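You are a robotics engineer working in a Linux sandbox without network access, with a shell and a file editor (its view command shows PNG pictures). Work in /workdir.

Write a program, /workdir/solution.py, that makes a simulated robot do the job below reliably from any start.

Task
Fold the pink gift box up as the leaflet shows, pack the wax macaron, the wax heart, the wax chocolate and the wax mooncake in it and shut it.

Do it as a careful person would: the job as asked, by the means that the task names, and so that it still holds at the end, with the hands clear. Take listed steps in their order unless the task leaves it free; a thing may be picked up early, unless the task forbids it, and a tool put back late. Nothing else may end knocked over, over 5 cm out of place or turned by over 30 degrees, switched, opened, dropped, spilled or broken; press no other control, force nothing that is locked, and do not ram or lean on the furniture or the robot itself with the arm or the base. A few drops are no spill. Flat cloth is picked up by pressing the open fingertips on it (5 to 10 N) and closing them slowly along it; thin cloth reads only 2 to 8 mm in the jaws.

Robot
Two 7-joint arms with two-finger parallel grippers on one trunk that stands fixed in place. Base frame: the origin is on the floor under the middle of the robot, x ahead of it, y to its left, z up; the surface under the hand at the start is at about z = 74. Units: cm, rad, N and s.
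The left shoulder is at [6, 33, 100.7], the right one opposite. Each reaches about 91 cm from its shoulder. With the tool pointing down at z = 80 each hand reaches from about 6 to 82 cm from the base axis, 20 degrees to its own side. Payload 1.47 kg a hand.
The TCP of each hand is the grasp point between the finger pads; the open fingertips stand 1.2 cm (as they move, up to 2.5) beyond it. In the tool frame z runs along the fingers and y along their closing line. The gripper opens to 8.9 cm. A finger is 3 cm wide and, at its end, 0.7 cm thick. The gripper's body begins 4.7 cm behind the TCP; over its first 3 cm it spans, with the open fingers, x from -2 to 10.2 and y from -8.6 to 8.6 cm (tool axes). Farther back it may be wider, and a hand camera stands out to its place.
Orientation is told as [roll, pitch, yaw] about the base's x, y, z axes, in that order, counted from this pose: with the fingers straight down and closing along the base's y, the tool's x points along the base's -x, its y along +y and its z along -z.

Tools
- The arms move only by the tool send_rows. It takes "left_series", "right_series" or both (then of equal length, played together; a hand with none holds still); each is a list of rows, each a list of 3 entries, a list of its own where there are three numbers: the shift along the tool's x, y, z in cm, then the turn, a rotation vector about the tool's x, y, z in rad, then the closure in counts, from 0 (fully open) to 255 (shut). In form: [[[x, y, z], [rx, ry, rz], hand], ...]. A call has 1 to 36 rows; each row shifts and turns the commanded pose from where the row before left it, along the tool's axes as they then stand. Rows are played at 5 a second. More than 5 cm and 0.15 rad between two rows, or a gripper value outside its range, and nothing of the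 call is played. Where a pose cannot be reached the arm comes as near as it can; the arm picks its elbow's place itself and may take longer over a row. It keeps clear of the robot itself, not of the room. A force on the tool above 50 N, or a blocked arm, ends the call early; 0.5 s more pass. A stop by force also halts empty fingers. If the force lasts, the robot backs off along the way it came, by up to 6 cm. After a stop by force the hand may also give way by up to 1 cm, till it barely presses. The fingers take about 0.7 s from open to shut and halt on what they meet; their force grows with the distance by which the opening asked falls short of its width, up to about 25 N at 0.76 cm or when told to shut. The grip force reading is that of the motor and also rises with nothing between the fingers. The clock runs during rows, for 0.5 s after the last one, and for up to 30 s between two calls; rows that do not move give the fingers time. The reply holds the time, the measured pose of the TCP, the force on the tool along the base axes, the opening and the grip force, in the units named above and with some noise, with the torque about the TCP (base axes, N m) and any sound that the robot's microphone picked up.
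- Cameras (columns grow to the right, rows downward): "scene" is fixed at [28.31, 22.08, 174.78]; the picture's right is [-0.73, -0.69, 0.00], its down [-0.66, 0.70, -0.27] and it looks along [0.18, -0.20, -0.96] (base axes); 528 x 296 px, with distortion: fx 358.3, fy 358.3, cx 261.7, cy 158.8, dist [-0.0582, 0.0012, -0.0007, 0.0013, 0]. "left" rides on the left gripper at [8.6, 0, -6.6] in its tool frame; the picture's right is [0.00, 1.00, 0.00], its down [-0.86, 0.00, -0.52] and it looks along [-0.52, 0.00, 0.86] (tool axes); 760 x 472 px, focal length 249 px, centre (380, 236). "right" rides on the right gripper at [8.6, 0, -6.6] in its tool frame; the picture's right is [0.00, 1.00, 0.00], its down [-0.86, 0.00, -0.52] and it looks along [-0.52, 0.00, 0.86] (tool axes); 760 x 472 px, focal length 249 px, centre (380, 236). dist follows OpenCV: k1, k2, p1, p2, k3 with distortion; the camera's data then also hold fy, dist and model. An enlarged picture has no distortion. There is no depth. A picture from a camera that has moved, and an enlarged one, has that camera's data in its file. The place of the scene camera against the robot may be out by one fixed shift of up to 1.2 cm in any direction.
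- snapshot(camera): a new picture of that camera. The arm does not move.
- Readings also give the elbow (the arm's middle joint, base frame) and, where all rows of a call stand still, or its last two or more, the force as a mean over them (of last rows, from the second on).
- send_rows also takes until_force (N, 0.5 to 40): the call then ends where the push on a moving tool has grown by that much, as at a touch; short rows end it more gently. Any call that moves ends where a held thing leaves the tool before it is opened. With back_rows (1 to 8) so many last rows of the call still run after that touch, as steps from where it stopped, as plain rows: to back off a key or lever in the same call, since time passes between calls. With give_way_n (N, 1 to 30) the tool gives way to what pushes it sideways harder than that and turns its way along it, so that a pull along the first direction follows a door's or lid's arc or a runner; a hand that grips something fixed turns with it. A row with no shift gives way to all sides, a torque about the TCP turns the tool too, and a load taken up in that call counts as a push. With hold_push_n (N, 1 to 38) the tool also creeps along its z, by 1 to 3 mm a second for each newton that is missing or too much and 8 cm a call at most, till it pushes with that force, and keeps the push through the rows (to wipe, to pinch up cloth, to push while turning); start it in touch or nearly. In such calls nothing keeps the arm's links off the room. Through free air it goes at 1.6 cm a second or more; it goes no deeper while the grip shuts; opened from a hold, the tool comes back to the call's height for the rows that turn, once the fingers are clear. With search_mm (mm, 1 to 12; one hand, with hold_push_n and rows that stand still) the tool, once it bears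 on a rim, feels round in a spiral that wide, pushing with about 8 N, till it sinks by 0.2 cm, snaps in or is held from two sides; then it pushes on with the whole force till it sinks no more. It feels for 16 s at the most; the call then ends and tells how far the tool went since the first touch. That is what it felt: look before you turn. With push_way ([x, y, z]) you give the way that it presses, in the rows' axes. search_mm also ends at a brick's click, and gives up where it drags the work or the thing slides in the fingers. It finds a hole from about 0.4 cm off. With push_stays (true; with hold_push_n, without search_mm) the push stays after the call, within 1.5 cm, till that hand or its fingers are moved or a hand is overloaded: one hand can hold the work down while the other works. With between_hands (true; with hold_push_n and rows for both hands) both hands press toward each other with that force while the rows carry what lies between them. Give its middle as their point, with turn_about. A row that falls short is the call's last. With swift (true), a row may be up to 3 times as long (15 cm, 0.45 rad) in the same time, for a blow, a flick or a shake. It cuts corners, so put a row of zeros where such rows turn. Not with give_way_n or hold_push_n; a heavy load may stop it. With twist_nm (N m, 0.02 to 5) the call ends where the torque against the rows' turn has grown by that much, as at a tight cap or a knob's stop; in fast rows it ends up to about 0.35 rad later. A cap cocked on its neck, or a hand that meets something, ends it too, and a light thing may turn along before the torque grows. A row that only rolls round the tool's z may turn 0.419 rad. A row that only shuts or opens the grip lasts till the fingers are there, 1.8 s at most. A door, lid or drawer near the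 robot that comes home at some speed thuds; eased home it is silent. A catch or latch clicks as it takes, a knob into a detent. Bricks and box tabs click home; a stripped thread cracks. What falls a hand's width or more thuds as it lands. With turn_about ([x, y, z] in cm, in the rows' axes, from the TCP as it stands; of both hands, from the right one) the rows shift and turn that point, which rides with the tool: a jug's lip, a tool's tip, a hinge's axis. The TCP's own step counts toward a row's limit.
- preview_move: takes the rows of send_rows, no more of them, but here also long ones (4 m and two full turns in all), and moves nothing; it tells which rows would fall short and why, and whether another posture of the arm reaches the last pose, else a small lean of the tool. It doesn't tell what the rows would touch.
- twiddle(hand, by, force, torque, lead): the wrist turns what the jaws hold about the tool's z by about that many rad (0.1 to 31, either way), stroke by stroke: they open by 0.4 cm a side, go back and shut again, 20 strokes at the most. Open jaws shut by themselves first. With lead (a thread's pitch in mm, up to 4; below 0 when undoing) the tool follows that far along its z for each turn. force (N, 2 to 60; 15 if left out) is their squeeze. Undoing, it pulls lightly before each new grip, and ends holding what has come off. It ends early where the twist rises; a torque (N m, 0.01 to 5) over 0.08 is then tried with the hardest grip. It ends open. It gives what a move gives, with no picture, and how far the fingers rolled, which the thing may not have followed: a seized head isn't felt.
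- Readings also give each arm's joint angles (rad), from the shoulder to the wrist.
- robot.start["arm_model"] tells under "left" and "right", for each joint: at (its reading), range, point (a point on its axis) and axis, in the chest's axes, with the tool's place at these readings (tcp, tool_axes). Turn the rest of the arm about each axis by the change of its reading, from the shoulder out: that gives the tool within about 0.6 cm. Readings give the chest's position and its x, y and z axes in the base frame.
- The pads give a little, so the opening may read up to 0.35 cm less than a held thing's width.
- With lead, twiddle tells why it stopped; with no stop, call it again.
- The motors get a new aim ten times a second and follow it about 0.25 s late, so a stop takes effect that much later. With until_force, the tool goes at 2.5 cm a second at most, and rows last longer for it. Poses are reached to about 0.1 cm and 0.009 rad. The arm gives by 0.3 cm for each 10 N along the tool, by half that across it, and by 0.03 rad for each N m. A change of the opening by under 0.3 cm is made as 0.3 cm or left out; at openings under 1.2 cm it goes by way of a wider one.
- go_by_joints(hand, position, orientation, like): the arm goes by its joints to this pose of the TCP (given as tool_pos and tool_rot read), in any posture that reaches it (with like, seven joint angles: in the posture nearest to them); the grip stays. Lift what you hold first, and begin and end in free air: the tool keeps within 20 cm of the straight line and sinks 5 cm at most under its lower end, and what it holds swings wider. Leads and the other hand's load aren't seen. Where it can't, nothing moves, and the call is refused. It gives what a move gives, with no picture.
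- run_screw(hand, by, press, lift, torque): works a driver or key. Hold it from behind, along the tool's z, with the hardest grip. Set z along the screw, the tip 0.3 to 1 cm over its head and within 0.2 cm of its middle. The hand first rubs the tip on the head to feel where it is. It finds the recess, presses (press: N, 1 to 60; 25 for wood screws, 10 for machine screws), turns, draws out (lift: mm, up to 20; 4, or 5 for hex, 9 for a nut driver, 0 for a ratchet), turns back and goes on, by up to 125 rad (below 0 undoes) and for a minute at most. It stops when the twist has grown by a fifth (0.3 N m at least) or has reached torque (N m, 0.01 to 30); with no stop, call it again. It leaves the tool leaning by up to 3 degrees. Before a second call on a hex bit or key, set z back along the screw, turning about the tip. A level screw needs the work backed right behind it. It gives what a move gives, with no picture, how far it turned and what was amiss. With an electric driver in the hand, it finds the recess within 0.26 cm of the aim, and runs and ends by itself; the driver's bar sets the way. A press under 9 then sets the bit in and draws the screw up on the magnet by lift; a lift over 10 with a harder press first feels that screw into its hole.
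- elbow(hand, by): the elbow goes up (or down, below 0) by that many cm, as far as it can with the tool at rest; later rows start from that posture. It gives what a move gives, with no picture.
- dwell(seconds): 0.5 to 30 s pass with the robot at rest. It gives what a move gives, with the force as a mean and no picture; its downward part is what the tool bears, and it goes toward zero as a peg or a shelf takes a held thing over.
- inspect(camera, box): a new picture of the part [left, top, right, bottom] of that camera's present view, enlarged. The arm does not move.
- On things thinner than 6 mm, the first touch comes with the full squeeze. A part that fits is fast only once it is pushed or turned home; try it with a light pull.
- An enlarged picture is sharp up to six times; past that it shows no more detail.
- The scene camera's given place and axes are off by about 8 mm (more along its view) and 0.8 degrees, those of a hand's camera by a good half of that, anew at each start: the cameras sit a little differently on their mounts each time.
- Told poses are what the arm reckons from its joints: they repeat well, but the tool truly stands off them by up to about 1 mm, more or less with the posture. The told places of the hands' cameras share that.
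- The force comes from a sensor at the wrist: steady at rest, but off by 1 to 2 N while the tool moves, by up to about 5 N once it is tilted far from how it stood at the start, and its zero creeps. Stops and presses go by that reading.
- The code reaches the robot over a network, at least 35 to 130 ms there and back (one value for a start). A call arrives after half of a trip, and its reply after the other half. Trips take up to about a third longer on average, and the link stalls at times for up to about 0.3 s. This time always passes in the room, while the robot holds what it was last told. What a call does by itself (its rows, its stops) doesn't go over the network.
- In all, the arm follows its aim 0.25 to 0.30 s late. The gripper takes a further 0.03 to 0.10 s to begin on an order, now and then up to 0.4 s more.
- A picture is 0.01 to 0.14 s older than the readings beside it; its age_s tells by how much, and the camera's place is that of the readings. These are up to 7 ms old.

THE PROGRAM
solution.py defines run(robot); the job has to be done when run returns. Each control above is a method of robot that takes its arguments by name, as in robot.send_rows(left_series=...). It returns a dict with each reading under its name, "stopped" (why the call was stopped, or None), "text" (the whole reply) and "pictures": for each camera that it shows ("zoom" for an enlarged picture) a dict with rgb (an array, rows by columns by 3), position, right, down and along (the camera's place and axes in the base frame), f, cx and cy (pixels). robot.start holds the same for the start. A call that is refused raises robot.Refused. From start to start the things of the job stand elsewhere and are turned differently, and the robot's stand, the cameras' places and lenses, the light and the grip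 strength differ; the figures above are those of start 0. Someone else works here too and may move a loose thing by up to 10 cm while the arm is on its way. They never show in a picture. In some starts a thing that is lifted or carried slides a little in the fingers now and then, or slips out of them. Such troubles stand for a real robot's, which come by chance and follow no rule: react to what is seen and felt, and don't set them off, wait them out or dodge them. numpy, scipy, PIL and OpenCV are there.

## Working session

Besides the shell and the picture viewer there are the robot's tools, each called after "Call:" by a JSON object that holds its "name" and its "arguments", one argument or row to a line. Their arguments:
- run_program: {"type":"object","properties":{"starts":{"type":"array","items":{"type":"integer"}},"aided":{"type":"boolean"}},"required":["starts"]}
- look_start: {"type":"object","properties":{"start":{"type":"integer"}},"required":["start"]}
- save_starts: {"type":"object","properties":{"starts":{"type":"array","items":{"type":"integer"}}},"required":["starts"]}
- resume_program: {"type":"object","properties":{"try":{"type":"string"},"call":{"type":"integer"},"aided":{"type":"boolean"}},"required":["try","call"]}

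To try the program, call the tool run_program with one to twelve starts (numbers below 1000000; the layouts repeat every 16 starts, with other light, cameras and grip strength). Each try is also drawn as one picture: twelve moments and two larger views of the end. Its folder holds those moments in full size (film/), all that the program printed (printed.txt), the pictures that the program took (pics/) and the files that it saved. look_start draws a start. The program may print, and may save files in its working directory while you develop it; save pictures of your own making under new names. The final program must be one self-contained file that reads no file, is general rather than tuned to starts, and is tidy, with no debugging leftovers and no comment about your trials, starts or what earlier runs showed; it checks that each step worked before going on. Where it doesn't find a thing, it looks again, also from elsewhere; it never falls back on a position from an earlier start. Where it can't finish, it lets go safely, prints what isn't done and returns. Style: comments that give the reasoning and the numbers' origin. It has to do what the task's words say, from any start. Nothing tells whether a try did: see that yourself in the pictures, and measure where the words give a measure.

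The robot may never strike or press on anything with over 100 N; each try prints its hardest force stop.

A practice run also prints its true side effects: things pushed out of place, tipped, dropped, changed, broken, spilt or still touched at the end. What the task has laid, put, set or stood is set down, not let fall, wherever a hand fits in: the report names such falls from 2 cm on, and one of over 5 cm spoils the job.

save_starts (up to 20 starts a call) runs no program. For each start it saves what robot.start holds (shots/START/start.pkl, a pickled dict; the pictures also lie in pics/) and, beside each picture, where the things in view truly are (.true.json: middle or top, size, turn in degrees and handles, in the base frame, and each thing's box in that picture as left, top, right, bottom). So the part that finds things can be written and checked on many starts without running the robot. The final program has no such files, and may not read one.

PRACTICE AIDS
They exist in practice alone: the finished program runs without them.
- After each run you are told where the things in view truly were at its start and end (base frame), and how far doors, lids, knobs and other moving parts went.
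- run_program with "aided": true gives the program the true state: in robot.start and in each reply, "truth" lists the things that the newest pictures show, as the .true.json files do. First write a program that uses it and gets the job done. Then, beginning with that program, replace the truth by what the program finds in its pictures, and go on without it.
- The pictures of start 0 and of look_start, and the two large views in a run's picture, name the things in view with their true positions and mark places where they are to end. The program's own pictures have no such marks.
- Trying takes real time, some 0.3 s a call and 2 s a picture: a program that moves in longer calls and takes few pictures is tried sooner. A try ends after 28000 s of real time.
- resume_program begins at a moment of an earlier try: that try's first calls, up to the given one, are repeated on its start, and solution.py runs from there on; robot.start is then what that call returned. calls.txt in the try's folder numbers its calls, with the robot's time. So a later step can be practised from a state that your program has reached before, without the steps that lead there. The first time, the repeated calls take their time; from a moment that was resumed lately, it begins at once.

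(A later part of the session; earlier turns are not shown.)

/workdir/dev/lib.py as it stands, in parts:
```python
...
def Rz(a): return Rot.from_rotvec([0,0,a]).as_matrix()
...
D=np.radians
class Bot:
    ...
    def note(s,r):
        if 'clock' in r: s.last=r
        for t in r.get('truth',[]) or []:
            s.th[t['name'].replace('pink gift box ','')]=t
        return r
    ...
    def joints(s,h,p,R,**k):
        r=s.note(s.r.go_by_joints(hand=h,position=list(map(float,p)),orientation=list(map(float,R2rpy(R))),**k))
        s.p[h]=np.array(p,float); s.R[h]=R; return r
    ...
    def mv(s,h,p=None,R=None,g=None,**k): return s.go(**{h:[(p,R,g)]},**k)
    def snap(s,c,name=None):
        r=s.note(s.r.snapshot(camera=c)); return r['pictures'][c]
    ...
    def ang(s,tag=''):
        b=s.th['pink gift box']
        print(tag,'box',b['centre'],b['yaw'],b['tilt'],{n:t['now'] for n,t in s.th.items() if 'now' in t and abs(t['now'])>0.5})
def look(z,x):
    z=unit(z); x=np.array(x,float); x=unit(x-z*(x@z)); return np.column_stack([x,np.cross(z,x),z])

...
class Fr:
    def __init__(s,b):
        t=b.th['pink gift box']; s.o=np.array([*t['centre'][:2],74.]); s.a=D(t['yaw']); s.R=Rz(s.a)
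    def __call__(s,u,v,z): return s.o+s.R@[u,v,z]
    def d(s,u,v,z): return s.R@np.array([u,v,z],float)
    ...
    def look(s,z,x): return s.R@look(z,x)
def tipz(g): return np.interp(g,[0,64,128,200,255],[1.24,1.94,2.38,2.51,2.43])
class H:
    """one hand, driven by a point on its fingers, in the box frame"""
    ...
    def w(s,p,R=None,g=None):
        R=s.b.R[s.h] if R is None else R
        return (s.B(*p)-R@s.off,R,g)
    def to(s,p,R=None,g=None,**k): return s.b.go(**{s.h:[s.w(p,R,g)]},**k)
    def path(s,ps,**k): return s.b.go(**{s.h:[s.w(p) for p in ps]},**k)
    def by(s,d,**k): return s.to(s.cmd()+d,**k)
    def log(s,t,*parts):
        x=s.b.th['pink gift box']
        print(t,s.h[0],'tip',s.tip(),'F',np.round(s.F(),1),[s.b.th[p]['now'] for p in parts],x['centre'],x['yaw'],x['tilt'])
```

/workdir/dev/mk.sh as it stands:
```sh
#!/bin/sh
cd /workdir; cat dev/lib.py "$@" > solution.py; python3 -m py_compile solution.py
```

Call:
{"name": "resume_program", "arguments": {
  "try": "006_start2",
  "call": 37,
  "aided": true
}}

```text
start 2: the program ran to its end; ended at 146 s after 61 calls; force stops 0; side effects: sweet box is still touched; picture: runs/011_start2/film.png
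truly, at the start (base frame, cm): pink gift box middle [48.9, -6.1, 74.1], turned 177.0 degrees; wax macaron middle [53.3, 21.7, 75.0], turned -23.0 degrees; pink gift box inside top [48.9, -6.3, 74.3], turned 177.0 degrees; wax heart middle [69.8, 13.6, 74.9], turned -86.0 degrees; wax chocolate middle [51.3, -37.0, 74.8], turned 177.0 degrees; wax mooncake middle [69.6, -29.9, 74.9], turned -21.0 degrees; core pin middle [47.0, 30.5, 77.3], turned -90.0 degrees; pink gift box inner wall middle [49.5, 6.3, 74.1], turned to 0.0 degrees (shut 90.0, open 0.0); pink gift box right lid wing middle [39.5, -21.1, 74.1], turned to 0.0 degrees (shut 90.0, open 0.0); pink gift box wall top middle [49.4, 4.1, 74.1], turned to -0.0 degrees (shut 90.0, open 0.0); pink gift box right front ear middle [39.7, 2.4, 74.1], turned to -0.0 degrees (shut 90.0, open 0.0); pink gift box lid middle [48.1, -21.3, 74.1], turned to -0.0 degrees (shut 90.0, open 0.0); pink gift box front wall middle [49.3, 1.8, 74.1], turned to -0.0 degrees (shut 90.0, open 0.0); core pin middle [47.0, 34.5, 77.3], turned -90.0 degrees; pink gift box lid flap middle [47.7, -28.2, 74.1], turned to 0.0 degrees (shut 90.0, open 0.0); pink gift box right back ear middle [38.9, -13.4, 74.1], turned to 0.0 degrees (shut 90.0, open 0.0)
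truly, at the end (base frame, cm): pink gift box middle [49.0, -6.4, 74.1], turned 177.0 degrees; wax macaron middle [53.3, 21.7, 75.0], turned -23.0 degrees; pink gift box inside top [49.0, -6.6, 74.3], turned 177.0 degrees; wax heart middle [69.8, 13.6, 74.9], turned -86.0 degrees; wax chocolate middle [51.3, -37.0, 74.8], turned 177.0 degrees; wax mooncake middle [69.6, -29.9, 74.9], turned -21.0 degrees; pink gift box left side middle [57.6, -6.9, 75.8], turned to 59.8 degrees (shut 90.0, open 0.0); pink gift box front wall middle [49.5, 1.5, 74.2], turned to 0.0 degrees (shut 90.0, open 0.0); pink gift box left back ear middle [57.2, -14.7, 75.8], turned to 0.1 degrees (shut 90.0, open 0.0); pink gift box right side middle [39.4, -5.9, 74.2], turned to 0.1 degrees (shut 90.0, open 0.0); pink gift box wall top middle [49.6, 3.8, 74.2], turned to -0.0 degrees (shut 90.0, open 0.0); pink gift box right front ear middle [39.9, 2.1, 74.2], turned to 0.0 degrees (shut 90.0, open 0.0); pink gift box back wall middle [48.6, -14.3, 74.1], turned to 0.1 degrees (shut 90.0, open 0.0); pink gift box left front ear middle [58.1, 1.1, 75.8], turned to 0.0 degrees (shut 90.0, open 0.0); pink gift box inner wall middle [49.7, 6.0, 74.2], turned to -0.0 degrees (shut 90.0, open 0.0); pink gift box right back ear middle [39.0, -13.6, 74.2], turned to 0.1 degrees (shut 90.0, open 0.0)
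truly, parts that move: pink gift box inner wall turns from 90 (shut) to 0 (open) degrees: 0 at the start, 0 to 0 on the way, -0 at the end; pink gift box right lid wing turns from 90 (shut) to 0 (open) degrees: 0 at the start, 0 to 0 on the way, 0 at the end; pink gift box wall top turns from 90 (shut) to 0 (open) degrees: -0 at the start, -0 to -0 on the way, -0 at the end; pink gift box right front ear turns from 90 (shut) to 0 (open) degrees: -0 at the start, -0 to -0 on the way, 0 at the end; pink gift box lid turns from 90 (shut) to 0 (open) degrees: -0 at the start, -0 to -0 on the way, -0 at the end; pink gift box front wall turns from 90 (shut) to 0 (open) degrees: -0 at the start, -0 to -0 on the way, 0 at the end; pink gift box lid flap turns from 90 (shut) to 0 (open) degrees: 0 at the start, 0 to 0 on the way, 0 at the end; pink gift box right back ear turns from 90 (shut) to 0 (open) degrees: 0 at the start, 0 to 0.1 on the way, 0.1 at the end
.3] [12.0] [48.9, -6.3, 74.1] 177.0 0
15 r tip [-11.76   2.24   1.16] F [-11.1   0.1  -0.9] [17.2] [48.9, -6.3, 74.1] 177.0 0
18 r tip [-11.71   2.29   1.29] F [-10.3   0.2  -0.8] [19.7] [48.9, -6.3, 74.1] 177.0 0
21 r tip [-11.6    2.29   1.58] F [-9.9  0.4  0.1] [24.0] [48.9, -6.3, 74.1] 177.0 0
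24 r tip [-11.51   2.29   1.78] F [-9.2  0.4  0.2] [26.9] [48.9, -6.3, 74.1] 177.0 0
28 r tip [-11.36   2.28   2.02] F [-8.4  0.9  0.2] [31.1] [48.9, -6.3, 74.1] 177.0 0
33 r tip [-11.22   2.27   2.29] F [-8.3  1.4  0.9] [35.8] [48.9, -6.3, 74.1] 177.0 0
40 r tip [-10.89   2.26   2.7 ] F [-7.3  1.2  1.5] [41.7] [48.9, -6.3, 74.1] 177.0 0
-10.0 r tip [-10.63   2.24   2.94] F [-8.5  0.9  3.9] [47.1] [48.9, -6.3, 74.1] 177.0 0
-9.5 r tip [-10.24   2.21   3.18] F [-9.4  1.2  7. ] [53.7] [48.9, -6.3, 74.1] 177.0 0
-9 r tip [-9.87  2.23  3.39] F [-9.4  1.7  9.4] [60.1] [48.9, -6.3, 74.1] 177.0 0
-8.5 r tip [-9.47  2.23  3.58] F [-8.9  2.8 12.9] [67.0] [48.9, -6.3, 74.1] 177.0 0
-9.5 r tip [-10.16   2.24   3.22] F [-7.6  1.9  8.2] [55.0] [48.9, -6.3, 74.1] 177.0 0
-10.5 r tip [-10.83   2.23   2.74] F [-4.9  1.6  3.7] [42.9] [48.9, -6.3, 74.1] 177.0 0
-11.5 r tip [-11.5    2.13   2.41] F [-0.   0.3 -0.1] [32.7] [48.9, -6.3, 74.1] 177.0 0
-13 r tip [-12.98   2.09   2.49] F [0.  0.2 0. ] [32.7] [48.9, -6.3, 74.1] 177.0 0
wait r tip [-12.99   2.09   2.49] F [ 0.   0.2 -0. ] [32.7] [49.0, -6.4, 74.1] 177.0 0
-12 r tip [-12.11   2.04   1.61] F [-2.7  0.2  1.3] [33.3] [49.0, -6.4, 74.1] 177.0 0
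-10 r tip [-10.68   2.03   2.84] F [-7.5  0.1  9.8] [61.5] [49.0, -6.4, 74.1] 177.0 0
-9 r tip [-9.49  2.02  3.22] F [-4.6  0.8 10.3] [79.9] [49.0, -6.4, 74.1] 177.0 0
-8 r tip [-8.28  2.03  3.25] F [-2.1  1.1  8.2] [97.7] [49.0, -6.4, 74.1] 177.0 0
-7 r tip [-7.09  2.02  2.94] F [-1.7  0.3  2.5] [114.6] [49.0, -6.4, 74.1] 177.0 0
-6.5 r tip [-6.65  2.05  2.81] F [-3.3 -0.6  0. ] [121.6] [49.0, -6.4, 74.1] 177.0 0
-6 r tip [-6.14  2.06  2.67] F [-3.2 -0.   0.4] [130.5] [49.0, -6.4, 74.1] 177.0 0
-7 r tip [-7.03  2.04  2.89] F [-0.2  0.3  3.7] [117.3] [49.0, -6.4, 74.1] 177.0 0
-8 r tip [-8.2   2.04  3.21] F [ 0.5  1.7 10.1] [99.2] [49.0, -6.4, 74.1] 177.0 0
-9 r tip [-9.23  2.03  3.26] F [-1.2  1.5  9.1] [83.9] [49.0, -6.4, 74.1] 177.0 0
-10 r tip [-10.2    2.06   3.05] F [-1.7  0.4  5.2] [69.2] [49.0, -6.4, 74.1] 177.0 0
-12 r tip [-11.96   2.1    2.69] F [0.  0.2 0.1] [59.8] [49.0, -6.4, 74.1] 177.0 0
wait r tip [-11.96   2.1    2.69] F [0.  0.2 0.2] [59.8] [49.0, -6.4, 74.1] 177.0 0
```

```bash
cd /workdir
python3 - <<'E'
s=open('/workdir/dev/lib.py').read()
s=s.replace("""        t=b.th['pink gift box']; s.o=np.array([*t['centre'][:2],74.]); s.a=D(t['yaw']); s.R=Rz(s.a)
""","""        s.b=b; s.upd()
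    def upd(s):
        b=s.b; t=b.th['pink gift box']; s.o=np.array([*t['centre'][:2],74.]); a=[D(t['yaw'])]
        for t in b.last['truth']:
            n=t['name'][14:]; k={'back wall':0,'lid':0,'lid flap':0,'front wall':180,'wall top':180,'inner wall':180,'right side':90,'left side':-90}.get(n)
            if k is not None: a+=[a[0]+(np.arctan2(t['axis'][1],t['axis'][0])+D(k)-a[0]+np.pi)%(2*np.pi)-np.pi]*2
        s.a=np.mean(a); s.R=Rz(s.a)
""")
s=s.replace("{n:t['now'] for n,t in s.th.items() if 'now' in t and abs(t['now'])>0.5})","{''.join(w[0] for w in t['name'].split()[3:]):t['now'] for t in s.last['truth'] if 'now' in t and abs(t['now'])>0.5})")
s=s.replace("        if 'clock' in r: s.last=r\n","        if 'clock' in r: s.last=r\n        elif 'truth' in r: s.last=dict(s.last,truth=r['truth'])\n")
open('/workdir/dev/lib.py','w').write(s)
E
cat > dev/steps.py <<'E'
def setup(robot):
    global b,B,L,Rt
    b=Bot(robot); B=Fr(b); L=H(b,'left',B); Rt=H(b,'right',B)
def tilt(du,dv): return [np.tan(D(-du)),np.tan(D(-dv)),-1]
def hold(h,p,R,g=255,press=1.2):
    h.off=np.array([0,0,tipz(g)])
    h.to([p[0],p[1],p[2]+1.6],R,g); h.to([p[0],p[1],p[2]-1],step=.25,until_force=3); h.by([0,0,-press])
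def fold_flat(h,o,n,length,name,last=168,pre=.7):
    """panel hinged at o, lying along n (unit, in the table plane)"""
    o=np.array([o[0],o[1],0.]); n=np.array([n[0],n[1],0.]); Z=np.array([0,0,1.])
    P=lambda r,a,dz=0.,dn=0.: o+n*(r*np.cos(D(a))+.52+dn)+Z*(r*np.sin(D(a))+dz)
    h.to(P(length+.9,0,1.5)); h.to(P(length+.9,0,-.05),step=.5)
    h.to(P(length-pre,0,-.05),step=.25); h.log('push',name)
    h.path([P(length-pre,a,.12*min(1,a/20)) for a in range(4,66,4)]); h.log('lifted',name)
    h.path([P(length+.2,45,.15),P(length+1,30,.3),P(length+.6,15,.1)]); h.log('free',name)
    h.path([P(length,a,-.7+a/400) for a in range(30,91,10)]); h.log('90',name)
    h.path([P(3.2,a,.15+.15*abs(np.cos(D(a)))) for a in np.linspace(100,last,8)]); h.log('over',name)
    return P
E
cat > dev/e05.py <<'E'
def run(robot):
    setup(robot)
    Rh=B.look(tilt(12,-30),[0,-1,0]); Rr=B.look(tilt(0,0),[0,1,0])
    b.joints('right',B(-8,9,20),Rr); b.joints('left',B(2,-5,14),Rh)
    hold(L,[2.5,-.5,1],Rh); L.log('hold')
    Rt.to([-13,1,8],Rr,255); b.snap('right'); B.upd()
    P=fold_flat(Rt,[-7.65,1],[-1,0],3.95,'left side')
    def rel(t):
        Rt.path([P(3.2,a,.3) for a in (150,130,110,90)]+[P(4.6,70)]+[P(5.2,60)]); b.mv('right'); Rt.log(t,'left side')
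    def again():
        Rt.path([P(4.2,55,-.6),P(4,70,-.6)]+[P(3.2,a,.3) for a in (90,110,130,150,168)])
    rel('once')
    again(); rel('twice')
    again(); b.note(robot.dwell(seconds=30)); Rt.log('held','left side'); rel('after 30s')
    again(); Rt.by([0,0,-.5]); Rt.log('pressed','left side'); Rt.by([0,0,-.5]); Rt.log('pressed','left side'); b.snap('left'); b.snap('right'); rel('after press')
    again(); Rt.by([0,0,-.8]); Rt.by([-1.5,0,0]); Rt.by([0,0,-.6]); Rt.log('pressed','left side'); b.note(robot.dwell(seconds=30)); Rt.by([0,0,1.5]); Rt.by([1.5,0,0]); rel('after press+30')
    b.snap('right')
E
dev/mk.sh dev/steps.py dev/e05.py
```

```text
(no output)
```

Call:
{"name": "run_program", "arguments": {
  "starts": [2],
  "aided": true
}}

```text
start 2: the program ran to its end; ended at 119 s after 40 calls; force stops 0; side effects: sweet box is still touched; picture: runs/012_start2/film.png
truly, at the start (base frame, cm): pink gift box middle [48.9, -6.1, 74.1], turned 177.0 degrees; wax macaron middle [53.3, 21.7, 75.0], turned -23.0 degrees; pink gift box inside top [48.9, -6.3, 74.3], turned 177.0 degrees; wax heart middle [69.8, 13.6, 74.9], turned -86.0 degrees; wax chocolate middle [51.3, -37.0, 74.8], turned 177.0 degrees; wax mooncake middle [69.6, -29.9, 74.9], turned -21.0 degrees; core pin middle [47.0, 30.5, 77.3], turned -90.0 degrees; pink gift box inner wall middle [49.5, 6.3, 74.1], turned to 0.0 degrees (shut 90.0, open 0.0); pink gift box right lid wing middle [39.5, -21.1, 74.1], turned to 0.0 degrees (shut 90.0, open 0.0); pink gift box wall top middle [49.4, 4.1, 74.1], turned to -0.0 degrees (shut 90.0, open 0.0); pink gift box right front ear middle [39.7, 2.4, 74.1], turned to -0.0 degrees (shut 90.0, open 0.0); pink gift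 box lid middle [48.1, -21.3, 74.1], turned to -0.0 degrees (shut 90.0, open 0.0); pink gift box front wall middle [49.3, 1.8, 74.1], turned to -0.0 degrees (shut 90.0, open 0.0); core pin middle [47.0, 34.5, 77.3], turned -90.0 degrees; pink gift box lid flap middle [47.7, -28.2, 74.1], turned to 0.0 degrees (shut 90.0, open 0.0); pink gift box right back ear middle [38.9, -13.4, 74.1], turned to 0.0 degrees (shut 90.0, open 0.0)
truly, at the end (base frame, cm): pink gift box middle [49.0, -6.3, 74.1], turned 176.0 degrees; wax macaron middle [53.3, 21.7, 75.0], turned -23.0 degrees; pink gift box inside top [49.0, -6.5, 74.3], turned 176.0 degrees; wax heart middle [69.8, 13.6, 74.9], turned -86.0 degrees; wax chocolate middle [51.3, -37.0, 74.8], turned 177.0 degrees; wax mooncake middle [69.6, -29.9, 74.9], turned -21.0 degrees; pink gift box left side middle [56.5, -6.8, 76.1], turned to 94.3 degrees (shut 90.0, open 0.0); pink gift box front wall middle [49.5, 1.5, 74.2], turned to 0.0 degrees (shut 90.0, open 0.0); pink gift box right side middle [39.4, -5.7, 74.2], turned to 0.1 degrees (shut 90.0, open 0.0); pink gift box left back ear middle [57.5, -14.2, 76.2], turned to -38.9 degrees (shut 90.0, open 0.0); pink gift box wall top middle [49.7, 3.8, 74.2], turned to -0.0 degrees (shut 90.0, open 0.0); pink gift box left front ear middle [58.5, 0.5, 76.2], turned to -38.9 degrees (shut 90.0, open 0.0); pink gift box right front ear middle [40.0, 2.2, 74.2], turned to 0.0 degrees (shut 90.0, open 0.0); pink gift box back wall middle [48.5, -14.2, 74.2], turned to 0.1 degrees (shut 90.0, open 0.0); pink gift box inner wall middle [49.8, 6.1, 74.2], turned to -0.0 degrees (shut 90.0, open 0.0); pink gift box right back ear middle [39.0, -13.5, 74.2], turned to 0.1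 degrees (shut 90.0, open 0.0)
truly, parts that move: pink gift box inner wall turns from 90 (shut) to 0 (open) degrees: 0 at the start, 0 to 0 on the way, -0 at the end; pink gift box right lid wing turns from 90 (shut) to 0 (open) degrees: 0 at the start, 0 to 0 on the way, 0 at the end; pink gift box wall top turns from 90 (shut) to 0 (open) degrees: -0 at the start, -0 to -0 on the way, -0 at the end; pink gift box right front ear turns from 90 (shut) to 0 (open) degrees: -0 at the start, -0 to -0 on the way, 0 at the end; pink gift box lid turns from 90 (shut) to 0 (open) degrees: -0 at the start, -0 to -0 on the way, -0 at the end; pink gift box front wall turns from 90 (shut) to 0 (open) degrees: -0 at the start, -0 to -0 on the way, 0 at the end; pink gift box lid flap turns from 90 (shut) to 0 (open) degrees: 0 at the start, 0 to 0 on the way, 0 at the end; pink gift box right back ear turns from 90 (shut) to 0 (open) degrees: 0 at the start, 0 to 0.1 on the way, 0.1 at the end
hold l tip [ 2.36 -0.41  1.03] F [ 5.4 -3.3 18.9] [] [49.0, -6.2, 74.1] 177.0 0
push r tip [-12.03   1.12   0.06] F [-10.7  -0.    0. ] [0.8] [48.9, -6.3, 74.1] 177.0 0
lifted r tip [-10.09   1.13   3.35] F [-6.8  1.7  4.6] [59.8] [48.9, -6.3, 74.1] 176.0 0
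free r tip [-12.61   0.93   1.21] F [0.1 0.1 0.1] [26.5] [48.9, -6.3, 74.1] 176.0 0
90 r tip [-8.43  0.94  3.65] F [-3.2  0.3  2.7] [88.7] [48.9, -6.3, 74.1] 176.0 0
over r tip [-5.68  0.93  2.01] F [-3.5  1.8 15.4] [141.6] [48.9, -6.3, 74.1] 176.0 0
once r tip [-10.75   0.95   4.44] F [0.  0.2 0. ] [72.1] [48.9, -6.3, 74.1] 176.0 0
twice r tip [-10.82   0.96   4.48] F [-0.   0.2  0. ] [75.9] [48.9, -6.3, 74.1] 176.0 0
held r tip [-5.39  0.92  1.47] F [-2.9  1.   9. ] [155.2] [49.0, -6.3, 74.1] 176.0 0
after 30s r tip [-10.78   0.97   4.47] F [ 0.   0.3 -0.1] [92.8] [49.0, -6.3, 74.1] 176.0 0
pressed r tip [-5.36  0.94  1.28] F [ 1.9  2.4 14.4] [158.3] [49.0, -6.3, 74.1] 176.0 0
pressed r tip [-5.44  0.91  1.13] F [ 2.8  3.3 20.5] [160.1] [49.0, -6.3, 74.1] 176.0 0
after press r tip [-10.8    1.01   4.49] F [ 0.2  0.3 -0.1] [94.0] [49.0, -6.3, 74.1] 176.0 0
pressed r tip [-6.93  0.77  0.66] F [ 2.4  2.2 17.8] [157.2] [49.0, -6.3, 74.1] 176.0 0
after press+30 r tip [-10.82   0.96   4.48] F [ 0.   0.2 -0.1] [94.3] [49.0, -6.3, 74.1] 176.0 0
```

```bash
cd /workdir
head -20 runs/012_start2/calls.txt | tr '\n' ';'
cat > dev/e05.py <<'E'
def run(robot):
    setup(robot)
    o=np.array([-7.65,1,0.]); n=np.array([-1,0,0.]); Z=np.array([0,0,1.])
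    P=lambda r,a,dz=0.,dn=0.: o+n*(r*np.cos(D(a))+.52+dn)+Z*(r*np.sin(D(a))+dz)
    lg=lambda t:Rt.log(t,'left side','left back ear','left front ear')
    lg('start')
    def rel(t):
        Rt.path([P(3.2,a,.2) for a in (110,90)]+[P(3.8,70,-.6),P(4.8,50,-.6)]); lg(t)
    def again(a):
        Rt.path([P(4.,55,-.6),P(3.8,70,-.6)]+[P(3.2,a,.2) for a in (90,105,a)]); lg('at')
    Rt.path([P(3.2,a,.2) for a in (100,110)]); lg(110); 
    Rt.to(P(3.2,120,.2)); lg(120); rel('1s')
    for t in (3,5,10,20):
        again(120); b.note(robot.dwell(seconds=t)); rel('+%ds'%t)
    again(120)
    for a in (124,128,132,136,140,145,150):
        Rt.to(P(3.2,a,.25)); lg(a)
    b.note(robot.dwell(seconds=15)); rel('end')
E
dev/mk.sh dev/steps.py dev/e05.py
```

```text
1 5.7 s go_by_joints;2 10.9 s go_by_joints;3 12.2 s send_rows;4 14.5 s send_rows;5 15.2 s send_rows;6 16.8 s send_rows;7 16.8 s snapshot;8 18.0 s send_rows;9 20.1 s send_rows;10 22.1 s send_rows;11 25.8 s send_rows;12 27.0 s send_rows;13 28.9 s send_rows;14 31.1 s send_rows;15 32.8 s send_rows;16 33.6 s send_rows;17 35.7 s send_rows;18 37.5 s send_rows;19 39.0 s send_rows;20 40.9 s send_rows;
```

Call:
{"name": "resume_program", "arguments": {
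  "try": "012_start2",
  "call": 13,
  "aided": true
}}

```text
start 2: the program ran to its end; ended at 108 s after 25 calls; force stops 0; side effects: sweet box is still touched; picture: runs/013_start2/film.png
truly, at the start (base frame, cm): pink gift box middle [48.9, -6.1, 74.1], turned 177.0 degrees; wax macaron middle [53.3, 21.7, 75.0], turned -23.0 degrees; pink gift box inside top [48.9, -6.3, 74.3], turned 177.0 degrees; wax heart middle [69.8, 13.6, 74.9], turned -86.0 degrees; wax chocolate middle [51.3, -37.0, 74.8], turned 177.0 degrees; wax mooncake middle [69.6, -29.9, 74.9], turned -21.0 degrees; core pin middle [47.0, 30.5, 77.3], turned -90.0 degrees; pink gift box inner wall middle [49.5, 6.3, 74.1], turned to 0.0 degrees (shut 90.0, open 0.0); pink gift box right lid wing middle [39.5, -21.1, 74.1], turned to 0.0 degrees (shut 90.0, open 0.0); pink gift box wall top middle [49.4, 4.1, 74.1], turned to -0.0 degrees (shut 90.0, open 0.0); pink gift box right front ear middle [39.7, 2.4, 74.1], turned to -0.0 degrees (shut 90.0, open 0.0); pink gift box lid middle [48.1, -21.3, 74.1], turned to -0.0 degrees (shut 90.0, open 0.0); pink gift box front wall middle [49.3, 1.8, 74.1], turned to -0.0 degrees (shut 90.0, open 0.0); core pin middle [47.0, 34.5, 77.3], turned -90.0 degrees; pink gift box lid flap middle [47.7, -28.2, 74.1], turned to 0.0 degrees (shut 90.0, open 0.0); pink gift box right back ear middle [38.9, -13.4, 74.1], turned to 0.0 degrees (shut 90.0, open 0.0)
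truly, at the end (base frame, cm): pink gift box middle [49.0, -6.4, 74.1], turned 176.0 degrees; wax macaron middle [53.3, 21.7, 75.0], turned -23.0 degrees; pink gift box inside top [49.0, -6.5, 74.3], turned 176.0 degrees; wax heart middle [69.8, 13.6, 74.9], turned -86.0 degrees; wax chocolate middle [51.3, -37.0, 74.8], turned 177.0 degrees; wax mooncake middle [69.6, -29.9, 74.9], turned -21.0 degrees; pink gift box left side middle [57.3, -6.9, 76.0], turned to 68.0 degrees (shut 90.0, open 0.0); pink gift box front wall middle [49.5, 1.5, 74.2], turned to 0.0 degrees (shut 90.0, open 0.0); pink gift box right side middle [39.4, -5.7, 74.2], turned to 0.1 degrees (shut 90.0, open 0.0); pink gift box left back ear middle [57.1, -14.7, 75.8], turned to -7.7 degrees (shut 90.0, open 0.0); pink gift box wall top middle [49.6, 3.8, 74.2], turned to -0.0 degrees (shut 90.0, open 0.0); pink gift box right front ear middle [39.9, 2.2, 74.2], turned to 0.0 degrees (shut 90.0, open 0.0); pink gift box left front ear middle [58.2, 1.0, 75.8], turned to -7.7 degrees (shut 90.0, open 0.0); pink gift box back wall middle [48.5, -14.2, 74.1], turned to 0.1 degrees (shut 90.0, open 0.0); pink gift box inner wall middle [49.8, 6.0, 74.2], turned to -0.0 degrees (shut 90.0, open 0.0); pink gift box right back ear middle [38.9, -13.5, 74.2], turned to 0.1 degrees (shut 90.0, open 0.0)
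truly, parts that move: pink gift box inner wall turns from 90 (shut) to 0 (open) degrees: 0 at the start, 0 to 0 on the way, -0 at the end; pink gift box right lid wing turns from 90 (shut) to 0 (open) degrees: 0 at the start, 0 to 0 on the way, 0 at the end; pink gift box wall top turns from 90 (shut) to 0 (open) degrees: -0 at the start, -0 to -0 on the way, -0 at the end; pink gift box right front ear turns from 90 (shut) to 0 (open) degrees: -0 at the start, -0 to -0 on the way, 0 at the end; pink gift box lid turns from 90 (shut) to 0 (open) degrees: -0 at the start, -0 to -0 on the way, -0 at the end; pink gift box front wall turns from 90 (shut) to 0 (open) degrees: -0 at the start, -0 to -0 on the way, 0 at the end; pink gift box lid flap turns from 90 (shut) to 0 (open) degrees: 0 at the start, 0 to 0 on the way, 0 at the end; pink gift box right back ear turns from 90 (shut) to 0 (open) degrees: 0 at the start, 0 to 0.1 on the way, 0.1 at the end
start r tip [-8.55  0.73  3.63] F [-3.2  0.3  2.7] [88.7, 0.1, 0.0] [48.9, -6.3, 74.1] 176.0 0
110 r tip [-6.99  0.98  3.11] F [-3.1 -0.7  0.8] [115.0, 0.1, 0.0] [48.9, -6.3, 74.1] 176.0 0
120 r tip [-6.45  0.96  2.86] F [-3.1 -1.   1.1] [125.1, 0.1, 0.0] [48.9, -6.3, 74.1] 176.0 0
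1s r tip [-11.1    1.     2.94] F [0.2 0.4 0.1] [55.4, 0.1, 0.0] [48.9, -6.3, 74.1] 176.0 0
at r tip [-6.53  1.09  2.89] F [-3.2 -0.3  0.4] [124.3, 0.1, 0.0] [48.9, -6.3, 74.1] 176.0 0
+3s r tip [-11.07   1.02   2.89] F [-0.   0.1  0.1] [58.5, 0.0, 0.0] [48.9, -6.3, 74.1] 176.0 0
at r tip [-6.53  1.07  2.89] F [-3.  -0.2  0.5] [124.4, 0.0, 0.0] [48.9, -6.3, 74.1] 176.0 0
+5s r tip [-11.13   1.02   2.87] F [-0.2 -0.1 -0.2] [58.7, 0.0, 0.0] [49.0, -6.3, 74.1] 176.0 0
at r tip [-6.5   1.08  2.91] F [-2.9 -0.1  0.3] [124.4, 0.0, 0.0] [49.0, -6.3, 74.1] 176.0 0
+10s r tip [-11.11   1.06   2.89] F [-0.2  0.4  0. ] [61.0, 0.0, 0.0] [49.0, -6.3, 74.1] 176.0 0
at r tip [-6.52  1.06  2.89] F [-2.9 -0.7  0.4] [124.4, 0.0, 0.0] [49.0, -6.3, 74.1] 176.0 0
+20s r tip [-11.13   0.94   2.9 ] F [-0.2 -0.1 -0.1] [59.2, 0.0, 0.0] [49.0, -6.4, 74.1] 176.0 0
at r tip [-6.55  1.09  2.93] F [-2.8  0.4  0.2] [124.3, 0.0, 0.0] [49.0, -6.4, 74.1] 176.0 0
124 r tip [-6.35  1.08  2.85] F [-2.8  0.4  0.3] [127.2, 0.0, 0.0] [49.0, -6.4, 74.1] 176.0 0
128 r tip [-6.22  1.08  2.73] F [-2.7  1.1  1.2] [130.7, 0.0, 0.0] [49.0, -6.4, 74.1] 176.0 0
132 r tip [-6.04  1.07  2.61] F [-2.8  1.2  1.1] [134.2, -0.2, -0.1] [49.0, -6.4, 74.1] 176.0 0
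136 r tip [-6.    1.07  2.56] F [-4.3  1.1  1.7] [134.8, -0.9, -0.9] [49.0, -6.4, 74.1] 176.0 0
140 r tip [-5.91  1.08  2.49] F [-5.4  0.6  2.9] [136.4, -3.4, -3.4] [49.0, -6.4, 74.1] 176.0 0
145 r tip [-5.81  1.07  2.38] F [-5.5  1.   4.9] [138.5, -7.6, -7.6] [49.0, -6.4, 74.1] 176.0 0
150 r tip [-5.73  1.07  2.27] F [-4.6  1.6  7.2] [140.7, -12.6, -12.6] [49.0, -6.4, 74.1] 176.0 0
end r tip [-11.14   1.01   2.88] F [-0.   0.3  0. ] [67.8, -7.7, -7.7] [49.0, -6.4, 74.1] 176.0 0
```

```bash
cd /workdir
cat > dev/e05.py <<'E'
def run(robot):
    setup(robot)
    Rh=B.look(tilt(12,-30),[0,-1,0]); Rr=B.look(tilt(0,0),[0,1,0])
    b.joints('right',B(-8,19,20),Rr); b.joints('left',B(2,5,14),Rh)
    hold(L,[2.5,14.5,1],Rh); L.log('hold')
    Rt.to([-13,16,8],Rr,255); b.snap('right'); B.upd(); print([t['name'][14:] for t in b.last['truth']])
    nm='left lid wing'
    P=fold_flat(Rt,[-7.2,16],[-1,0],3.17,nm,last=120)
    lg=lambda t:Rt.log(t,nm)
    def rel(t):
        Rt.path([P(2.5,a,.3) for a in (130,110,90)]+[P(3.,70,-.5),P(4.,45,-.5)]); lg(t)
    def again(e,dz=.3):
        Rt.path([P(3.3,55,-.5),P(3,70,-.5)]+[P(2.5,a,dz) for a in (90,110,130,150,e) if a<=e]); lg('at')
    rel('first')
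    for e in (140,152,164):
        again(e); rel('short')
        again(e); b.note(robot.dwell(seconds=15)); rel('15s')
    again(178); Rt.by([0,0,-.4]); lg('press'); rel('short')
    again(178); Rt.by([0,0,-.4]); b.note(robot.dwell(seconds=15)); rel('15s')
    b.note(robot.dwell(seconds=30)); lg('free 30')
    b.snap('right')
E
sed -i 's/h.path(\[P(3.2,a,.15+/h.path([P(length-.7,a,.15+/' dev/steps.py
dev/mk.sh dev/steps.py dev/e05.py
```

```text
(no output)
```

Call:
{"name": "run_program", "arguments": {
  "starts": [2],
  "aided": true
}}

```text
start 2: the program ran to its end; ended at 154 s after 39 calls; force stops 0; side effects: sweet box lid is still touched; picture: runs/014_start2/film.png
truly, at the start (base frame, cm): pink gift box middle [48.9, -6.1, 74.1], turned 177.0 degrees; wax macaron middle [53.3, 21.7, 75.0], turned -23.0 degrees; pink gift box inside top [48.9, -6.3, 74.3], turned 177.0 degrees; wax heart middle [69.8, 13.6, 74.9], turned -86.0 degrees; wax chocolate middle [51.3, -37.0, 74.8], turned 177.0 degrees; wax mooncake middle [69.6, -29.9, 74.9], turned -21.0 degrees; core pin middle [47.0, 30.5, 77.3], turned -90.0 degrees; pink gift box inner wall middle [49.5, 6.3, 74.1], turned to 0.0 degrees (shut 90.0, open 0.0); pink gift box right lid wing middle [39.5, -21.1, 74.1], turned to 0.0 degrees (shut 90.0, open 0.0); pink gift box wall top middle [49.4, 4.1, 74.1], turned to -0.0 degrees (shut 90.0, open 0.0); pink gift box right front ear middle [39.7, 2.4, 74.1], turned to -0.0 degrees (shut 90.0, open 0.0); pink gift box lid middle [48.1, -21.3, 74.1], turned to -0.0 degrees (shut 90.0, open 0.0); pink gift box front wall middle [49.3, 1.8, 74.1], turned to -0.0 degrees (shut 90.0, open 0.0); core pin middle [47.0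, 34.5, 77.3], turned -90.0 degrees; pink gift box lid flap middle [47.7, -28.2, 74.1], turned to 0.0 degrees (shut 90.0, open 0.0); pink gift box right back ear middle [38.9, -13.4, 74.1], turned to 0.0 degrees (shut 90.0, open 0.0)
truly, at the end (base frame, cm): pink gift box middle [49.1, -6.4, 74.2], turned 177.0 degrees; wax macaron middle [53.3, 21.7, 75.0], turned -23.0 degrees; pink gift box inside top [49.1, -6.6, 74.3], turned 177.0 degrees; wax heart middle [69.8, 13.6, 74.9], turned -86.0 degrees; wax chocolate middle [51.3, -37.0, 74.8], turned 177.0 degrees; wax mooncake middle [69.6, -29.9, 74.9], turned -21.0 degrees; pink gift box lid middle [48.2, -21.6, 74.1], turned to 0.1 degrees (shut 90.0, open 0.0); pink gift box left lid wing middle [56.8, -22.4, 74.4], turned to 11.4 degrees (shut 90.0, open 0.0); pink gift box back wall middle [48.6, -14.3, 74.1], turned to -0.1 degrees (shut 90.0, open 0.0); pink gift box right lid wing middle [39.6, -21.3, 74.2], turned to 0.2 degrees (shut 90.0, open 0.0); pink gift box right back ear middle [39.1, -13.6, 74.2], turned to -0.0 degrees (shut 90.0, open 0.0); pink gift box left back ear middle [58.2, -14.8, 74.2], turned to 0.0 degrees (shut 90.0, open 0.0); pink gift box lid flap middle [47.8, -28.5, 74.2], turned to 0.1 degrees (shut 90.0, open 0.0); pink gift box right side middle [39.5, -5.8, 74.2], turned to 0.0 degrees (shut 90.0, open 0.0); pink gift box left side middle [58.7, -7.0, 74.2], turned to 0.0 degrees (shut 90.0, open 0.0); pink gift box front wall middle [49.6, 1.5, 74.2], turned to 0.0 degrees (shut 90.0, open 0.0)
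truly, parts that move: pink gift box inner wall turns from 90 (shut) to 0 (open) degrees: 0 at the start, 0 to 0 on the way, 0 at the end; pink gift box right lid wing turns from 90 (shut) to 0 (open) degrees: 0 at the start, 0 to 0.2 on the way, 0.2 at the end; pink gift box wall top turns from 90 (shut) to 0 (open) degrees: -0 at the start, -0 to -0 on the way, -0 at the end; pink gift box right front ear turns from 90 (shut) to 0 (open) degrees: -0 at the start, -0 to -0 on the way, -0 at the end; pink gift box lid turns from 90 (shut) to 0 (open) degrees: -0 at the start, -0 to 0.1 on the way, 0.1 at the end; pink gift box front wall turns from 90 (shut) to 0 (open) degrees: -0 at the start, -0 to -0 on the way, 0 at the end; pink gift box lid flap turns from 90 (shut) to 0 (open) degrees: 0 at the start, 0 to 0.1 on the way, 0.1 at the end; pink gift box right back ear turns from 90 (shut) to 0 (open) degrees: 0 at the start, 0 to 0 on the way, -0 at the end
hold l tip [ 2.35 14.66  1.03] F [ 3.7 -2.5 15.3] [] [49.0, -6.3, 74.2] 177.0 0
['', '', 'inside', '', '', '', 'lid', 'back wall', 'right lid wing', 'right back ear', 'lid flap', 'left lid wing', 'left back ear', 'right side', 'left side', 'front wall']
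push r tip [-10.72  16.1    0.19] F [-10.2   1.6   0.1] [3.2] [49.0, -6.3, 74.2] 177.0 0
lifted r tip [-8.77 15.91  2.35] F [-0.1 -0.1  0. ] [11.4] [49.0, -6.4, 74.2] 177.0 0
free r tip [-11.28  15.96   1.08] F [-0.2  0.2 -0.3] [11.4] [49.0, -6.4, 74.2] 177.0 0
90 r tip [-7.7  15.95  2.68] F [-0.   0.3  0.1] [11.4] [49.0, -6.4, 74.2] 177.0 0
over r tip [-6.45 15.93  2.38] F [ 0.2  0.1 -0.1] [11.4] [49.0, -6.4, 74.2] 177.0 0
first r tip [-10.45  15.92   2.33] F [-0.1  0.2  0.1] [11.4] [49.0, -6.4, 74.2] 177.0 0
at r tip [-5.69 15.96  1.9 ] F [-0.   0.1  0.3] [11.4] [49.0, -6.4, 74.2] 177.0 0
short r tip [-10.47  15.98   2.27] F [ 0.2  0.1 -0.1] [11.4] [49.0, -6.4, 74.2] 177.0 0
at r tip [-5.69 15.92  1.92] F [-0.   0.1  0.2] [11.4] [49.0, -6.4, 74.2] 177.0 0
15s r tip [-10.53  15.93   2.26] F [ 0.1 -0.2 -0.1] [11.4] [49.1, -6.4, 74.2] 177.0 0
at r tip [-5.39 15.94  1.51] F [-0.1  0.2  0.1] [11.4] [49.1, -6.4, 74.2] 177.0 0
short r tip [-10.44  15.93   2.33] F [-0.   0.3 -0.2] [11.4] [49.1, -6.4, 74.2] 177.0 0
at r tip [-5.39 15.88  1.4 ] F [0.1 0.2 0. ] [11.4] [49.1, -6.4, 74.2] 177.0 0
15s r tip [-10.48  15.97   2.3 ] F [-0.4 -0.  -0.2] [11.4] [49.1, -6.4, 74.2] 177.0 0
at r tip [-5.16 15.91  0.92] F [-0.1  0.3  0.1] [11.4] [49.1, -6.4, 74.2] 177.0 0
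short r tip [-10.44  15.93   2.32] F [ 0.1  0.3 -0.3] [11.4] [49.1, -6.4, 74.2] 177.0 0
at r tip [-5.14 15.94  0.93] F [-0.1  0.2  0.2] [11.4] [49.1, -6.4, 74.2] 177.0 0
15s r tip [-10.43  15.96   2.25] F [ 0.2  0.5 -0.1] [11.4] [49.1, -6.4, 74.2] 177.0 0
at r tip [-5.05 15.93  0.4 ] F [-0.1  0.1  0. ] [11.4] [49.1, -6.4, 74.2] 177.0 0
press r tip [-5.15 15.92  0.28] F [2.8 1.5 7.1] [11.4] [49.1, -6.4, 74.2] 177.0 0
short r tip [-10.44  15.98   2.26] F [-0.2  0.1 -0.1] [11.4] [49.1, -6.4, 74.2] 177.0 0
at r tip [-5.06 15.97  0.39] F [-0.2  0.3  0.1] [11.4] [49.1, -6.4, 74.2] 177.0 0
15s r tip [-10.47  15.99   2.32] F [-0.1 -0.1  0.1] [11.4] [49.1, -6.4, 74.2] 177.0 0
free 30 r tip [-10.42  15.99   2.32] F [-0.   0.2  0.1] [11.4] [49.1, -6.4, 74.2] 177.0 0
```

```bash
cd /workdir; python3 - <<'E'
s=open('dev/steps.py').read()
i=s.index("    h.to(P(length+.9,0,1.5))")
s=s[:i]+'''    h.to(P(length+.9,0,1.5)); h.to(P(length+.9,0,-.2),step=.5)
    h.to(P(length-pre,0,-.2),step=.25); h.log('push',name)
    h.path([P(length-pre,a,-.2+.3*min(1,a/25)) for a in range(4,41,4)]); h.log('lifted',name)
    h.path([P(length+.1,30,.15),P(length+.8,20,.1),P(length+.7,0,.1)],step=.7); h.log('free',name)
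    h.path([P(length-.3*min(1,(90-a)/40),a,-.6) for a in range(12,91,6)]); h.log('90',name)
    h.path([P(length-.7,a,.15+.15*abs(np.cos(D(a)))) for a in np.linspace(100,last,4)]); h.log('over',name)
    return P
'''
open('dev/steps.py','w').write(s)
E
sed -i "s/    rel('first')/    if b.th[nm]['now']<90: return\n    rel('first')/" dev/e05.py
dev/mk.sh dev/steps.py dev/e05.py
```

```text
(no output)
```

Call:
{"name": "run_program", "arguments": {
  "starts": [2],
  "aided": true
}}

```text
start 2: the program ran to its end; ended at 155 s after 39 calls; force stops 0; side effects: sweet box lid is still touched; picture: runs/015_start2/film.png
truly, at the start (base frame, cm): pink gift box middle [48.9, -6.1, 74.1], turned 177.0 degrees; wax macaron middle [53.3, 21.7, 75.0], turned -23.0 degrees; pink gift box inside top [48.9, -6.3, 74.3], turned 177.0 degrees; wax heart middle [69.8, 13.6, 74.9], turned -86.0 degrees; wax chocolate middle [51.3, -37.0, 74.8], turned 177.0 degrees; wax mooncake middle [69.6, -29.9, 74.9], turned -21.0 degrees; core pin middle [47.0, 30.5, 77.3], turned -90.0 degrees; pink gift box inner wall middle [49.5, 6.3, 74.1], turned to 0.0 degrees (shut 90.0, open 0.0); pink gift box right lid wing middle [39.5, -21.1, 74.1], turned to 0.0 degrees (shut 90.0, open 0.0); pink gift box wall top middle [49.4, 4.1, 74.1], turned to -0.0 degrees (shut 90.0, open 0.0); pink gift box right front ear middle [39.7, 2.4, 74.1], turned to -0.0 degrees (shut 90.0, open 0.0); pink gift box lid middle [48.1, -21.3, 74.1], turned to -0.0 degrees (shut 90.0, open 0.0); pink gift box front wall middle [49.3, 1.8, 74.1], turned to -0.0 degrees (shut 90.0, open 0.0); core pin middle [47.0, 34.5, 77.3], turned -90.0 degrees; pink gift box lid flap middle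 [47.7, -28.2, 74.1], turned to 0.0 degrees (shut 90.0, open 0.0); pink gift box right back ear middle [38.9, -13.4, 74.1], turned to 0.0 degrees (shut 90.0, open 0.0)
truly, at the end (base frame, cm): pink gift box middle [49.1, -6.4, 74.2], turned 177.0 degrees; wax macaron middle [53.3, 21.7, 75.0], turned -23.0 degrees; pink gift box inside top [49.1, -6.6, 74.3], turned 177.0 degrees; wax heart middle [69.8, 13.6, 74.9], turned -86.0 degrees; wax chocolate middle [51.3, -37.0, 74.8], turned 177.0 degrees; wax mooncake middle [69.6, -29.9, 74.9], turned -21.0 degrees; pink gift box lid middle [48.2, -21.6, 74.1], turned to 0.1 degrees (shut 90.0, open 0.0); pink gift box left lid wing middle [55.0, -22.2, 75.5], turned to 103.5 degrees (shut 90.0, open 0.0); pink gift box back wall middle [48.6, -14.3, 74.1], turned to -0.1 degrees (shut 90.0, open 0.0); pink gift box right lid wing middle [39.6, -21.3, 74.2], turned to 0.2 degrees (shut 90.0, open 0.0); pink gift box right back ear middle [39.1, -13.6, 74.2], turned to -0.0 degrees (shut 90.0, open 0.0); pink gift box left back ear middle [58.2, -14.8, 74.2], turned to 0.0 degrees (shut 90.0, open 0.0); pink gift box lid flap middle [47.8, -28.5, 74.2], turned to 0.1 degrees (shut 90.0, open 0.0); pink gift box right side middle [39.5, -5.8, 74.2], turned to 0.0 degrees (shut 90.0, open 0.0); pink gift box left side middle [58.7, -7.0, 74.2], turned to 0.0 degrees (shut 90.0, open 0.0); pink gift box front wall middle [49.6, 1.5, 74.2], turned to 0.0 degrees (shut 90.0, open 0.0)
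truly, parts that move: pink gift box inner wall turns from 90 (shut) to 0 (open) degrees: 0 at the start, 0 to 0 on the way, 0 at the end; pink gift box right lid wing turns from 90 (shut) to 0 (open) degrees: 0 at the start, 0 to 0.2 on the way, 0.2 at the end; pink gift box wall top turns from 90 (shut) to 0 (open) degrees: -0 at the start, -0 to -0 on the way, -0 at the end; pink gift box right front ear turns from 90 (shut) to 0 (open) degrees: -0 at the start, -0 to -0 on the way, -0 at the end; pink gift box lid turns from 90 (shut) to 0 (open) degrees: -0 at the start, -0 to 0.1 on the way, 0.1 at the end; pink gift box front wall turns from 90 (shut) to 0 (open) degrees: -0 at the start, -0 to -0 on the way, 0 at the end; pink gift box lid flap turns from 90 (shut) to 0 (open) degrees: 0 at the start, 0 to 0.1 on the way, 0.1 at the end; pink gift box right back ear turns from 90 (shut) to 0 (open) degrees: 0 at the start, 0 to 0 on the way, -0 at the end
hold l tip [ 2.35 14.66  1.03] F [ 3.7 -2.5 15.3] [] [49.0, -6.3, 74.2] 177.0 0
['', '', 'inside', '', '', '', 'lid', 'back wall', 'right lid wing', 'right back ear', 'lid flap', 'left lid wing', 'left back ear', 'right side', 'left side', 'front wall']
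push r tip [-10.72  16.11   0.09] F [-10.2   1.5   0.2] [1.5] [49.0, -6.3, 74.2] 177.0 0
lifted r tip [-9.51 15.98  1.72] F [ 0.1  0.  -0.1] [9.1] [49.0, -6.4, 74.2] 177.0 0
free r tip [-11.54  15.95   0.17] F [ 0.1  0.3 -0.1] [9.1] [49.0, -6.4, 74.2] 177.0 0
90 r tip [-7.84 15.96  2.79] F [-3.1  0.   0.7] [90.1] [49.0, -6.4, 74.2] 177.0 0
over r tip [-6.65 15.93  2.57] F [-2.9 -0.5  1.6] [114.7] [49.0, -6.4, 74.2] 177.0 0
first r tip [-10.47  16.     2.3 ] F [ 0.5  0.4 -0.5] [59.3] [49.0, -6.4, 74.2] 177.0 0
at r tip [-5.83 15.95  2.09] F [-1.9  0.2  2.7] [134.8] [49.0, -6.4, 74.2] 177.0 0
short r tip [-10.45  15.98   2.33] F [-0.1  0.5  0. ] [67.6] [49.0, -6.4, 74.2] 177.0 0
at r tip [-5.74 15.96  2.06] F [-2.2  0.3  2.2] [136.4] [49.0, -6.4, 74.2] 177.0 0
15s r tip [-10.5   15.91   2.43] F [0.1 0.3 0.1] [80.5] [49.0, -6.4, 74.2] 177.0 0
at r tip [-5.45 15.91  1.61] F [-1.3 -0.1  2.3] [148.7] [49.0, -6.4, 74.2] 177.0 0
short r tip [-10.46  15.95   2.36] F [-0.1  0.2  0. ] [80.6] [49.0, -6.4, 74.2] 177.0 0
at r tip [-5.44 15.96  1.56] F [-1.9  1.1  2.1] [148.8] [49.0, -6.4, 74.2] 177.0 0
15s r tip [-10.42  15.97   2.34] F [-0.   0.1 -0.4] [86.3] [49.0, -6.4, 74.2] 177.0 0
at r tip [-5.2  15.95  1.07] F [-0.   0.6  2.9] [161.1] [49.0, -6.4, 74.2] 177.0 0
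short r tip [-10.46  15.93   2.37] F [-0.3  0.2 -0.1] [91.1] [49.0, -6.4, 74.2] 177.0 0
at r tip [-5.18 15.95  1.09] F [-0.8 -0.8  2.5] [161.4] [49.0, -6.4, 74.2] 177.0 0
15s r tip [-10.41  16.01   2.31] F [-0.2  0.1  0. ] [97.1] [49.1, -6.4, 74.2] 177.0 0
at r tip [-5.13 15.93  0.59] F [-0.5 -0.2  4.1] [172.0] [49.1, -6.4, 74.2] 177.0 0
press r tip [-5.12 15.93  0.55] F [ 3.5  1.9 12.4] [172.0] [49.1, -6.4, 74.2] 177.0 0
short r tip [-10.45  15.91   2.34] F [0.1 0.  0.1] [99.8] [49.1, -6.4, 74.2] 177.0 0
at r tip [-5.18 15.94  0.59] F [-0.9  0.3  4.1] [172.0] [49.1, -6.4, 74.2] 177.0 0
15s r tip [-10.42  15.92   2.34] F [-0.   0.3  0. ] [103.5] [49.1, -6.4, 74.2] 177.0 0
free 30 r tip [-10.39  15.94   2.34] F [-0.   0.2  0. ] [103.5] [49.1, -6.4, 74.2] 177.0 0
```

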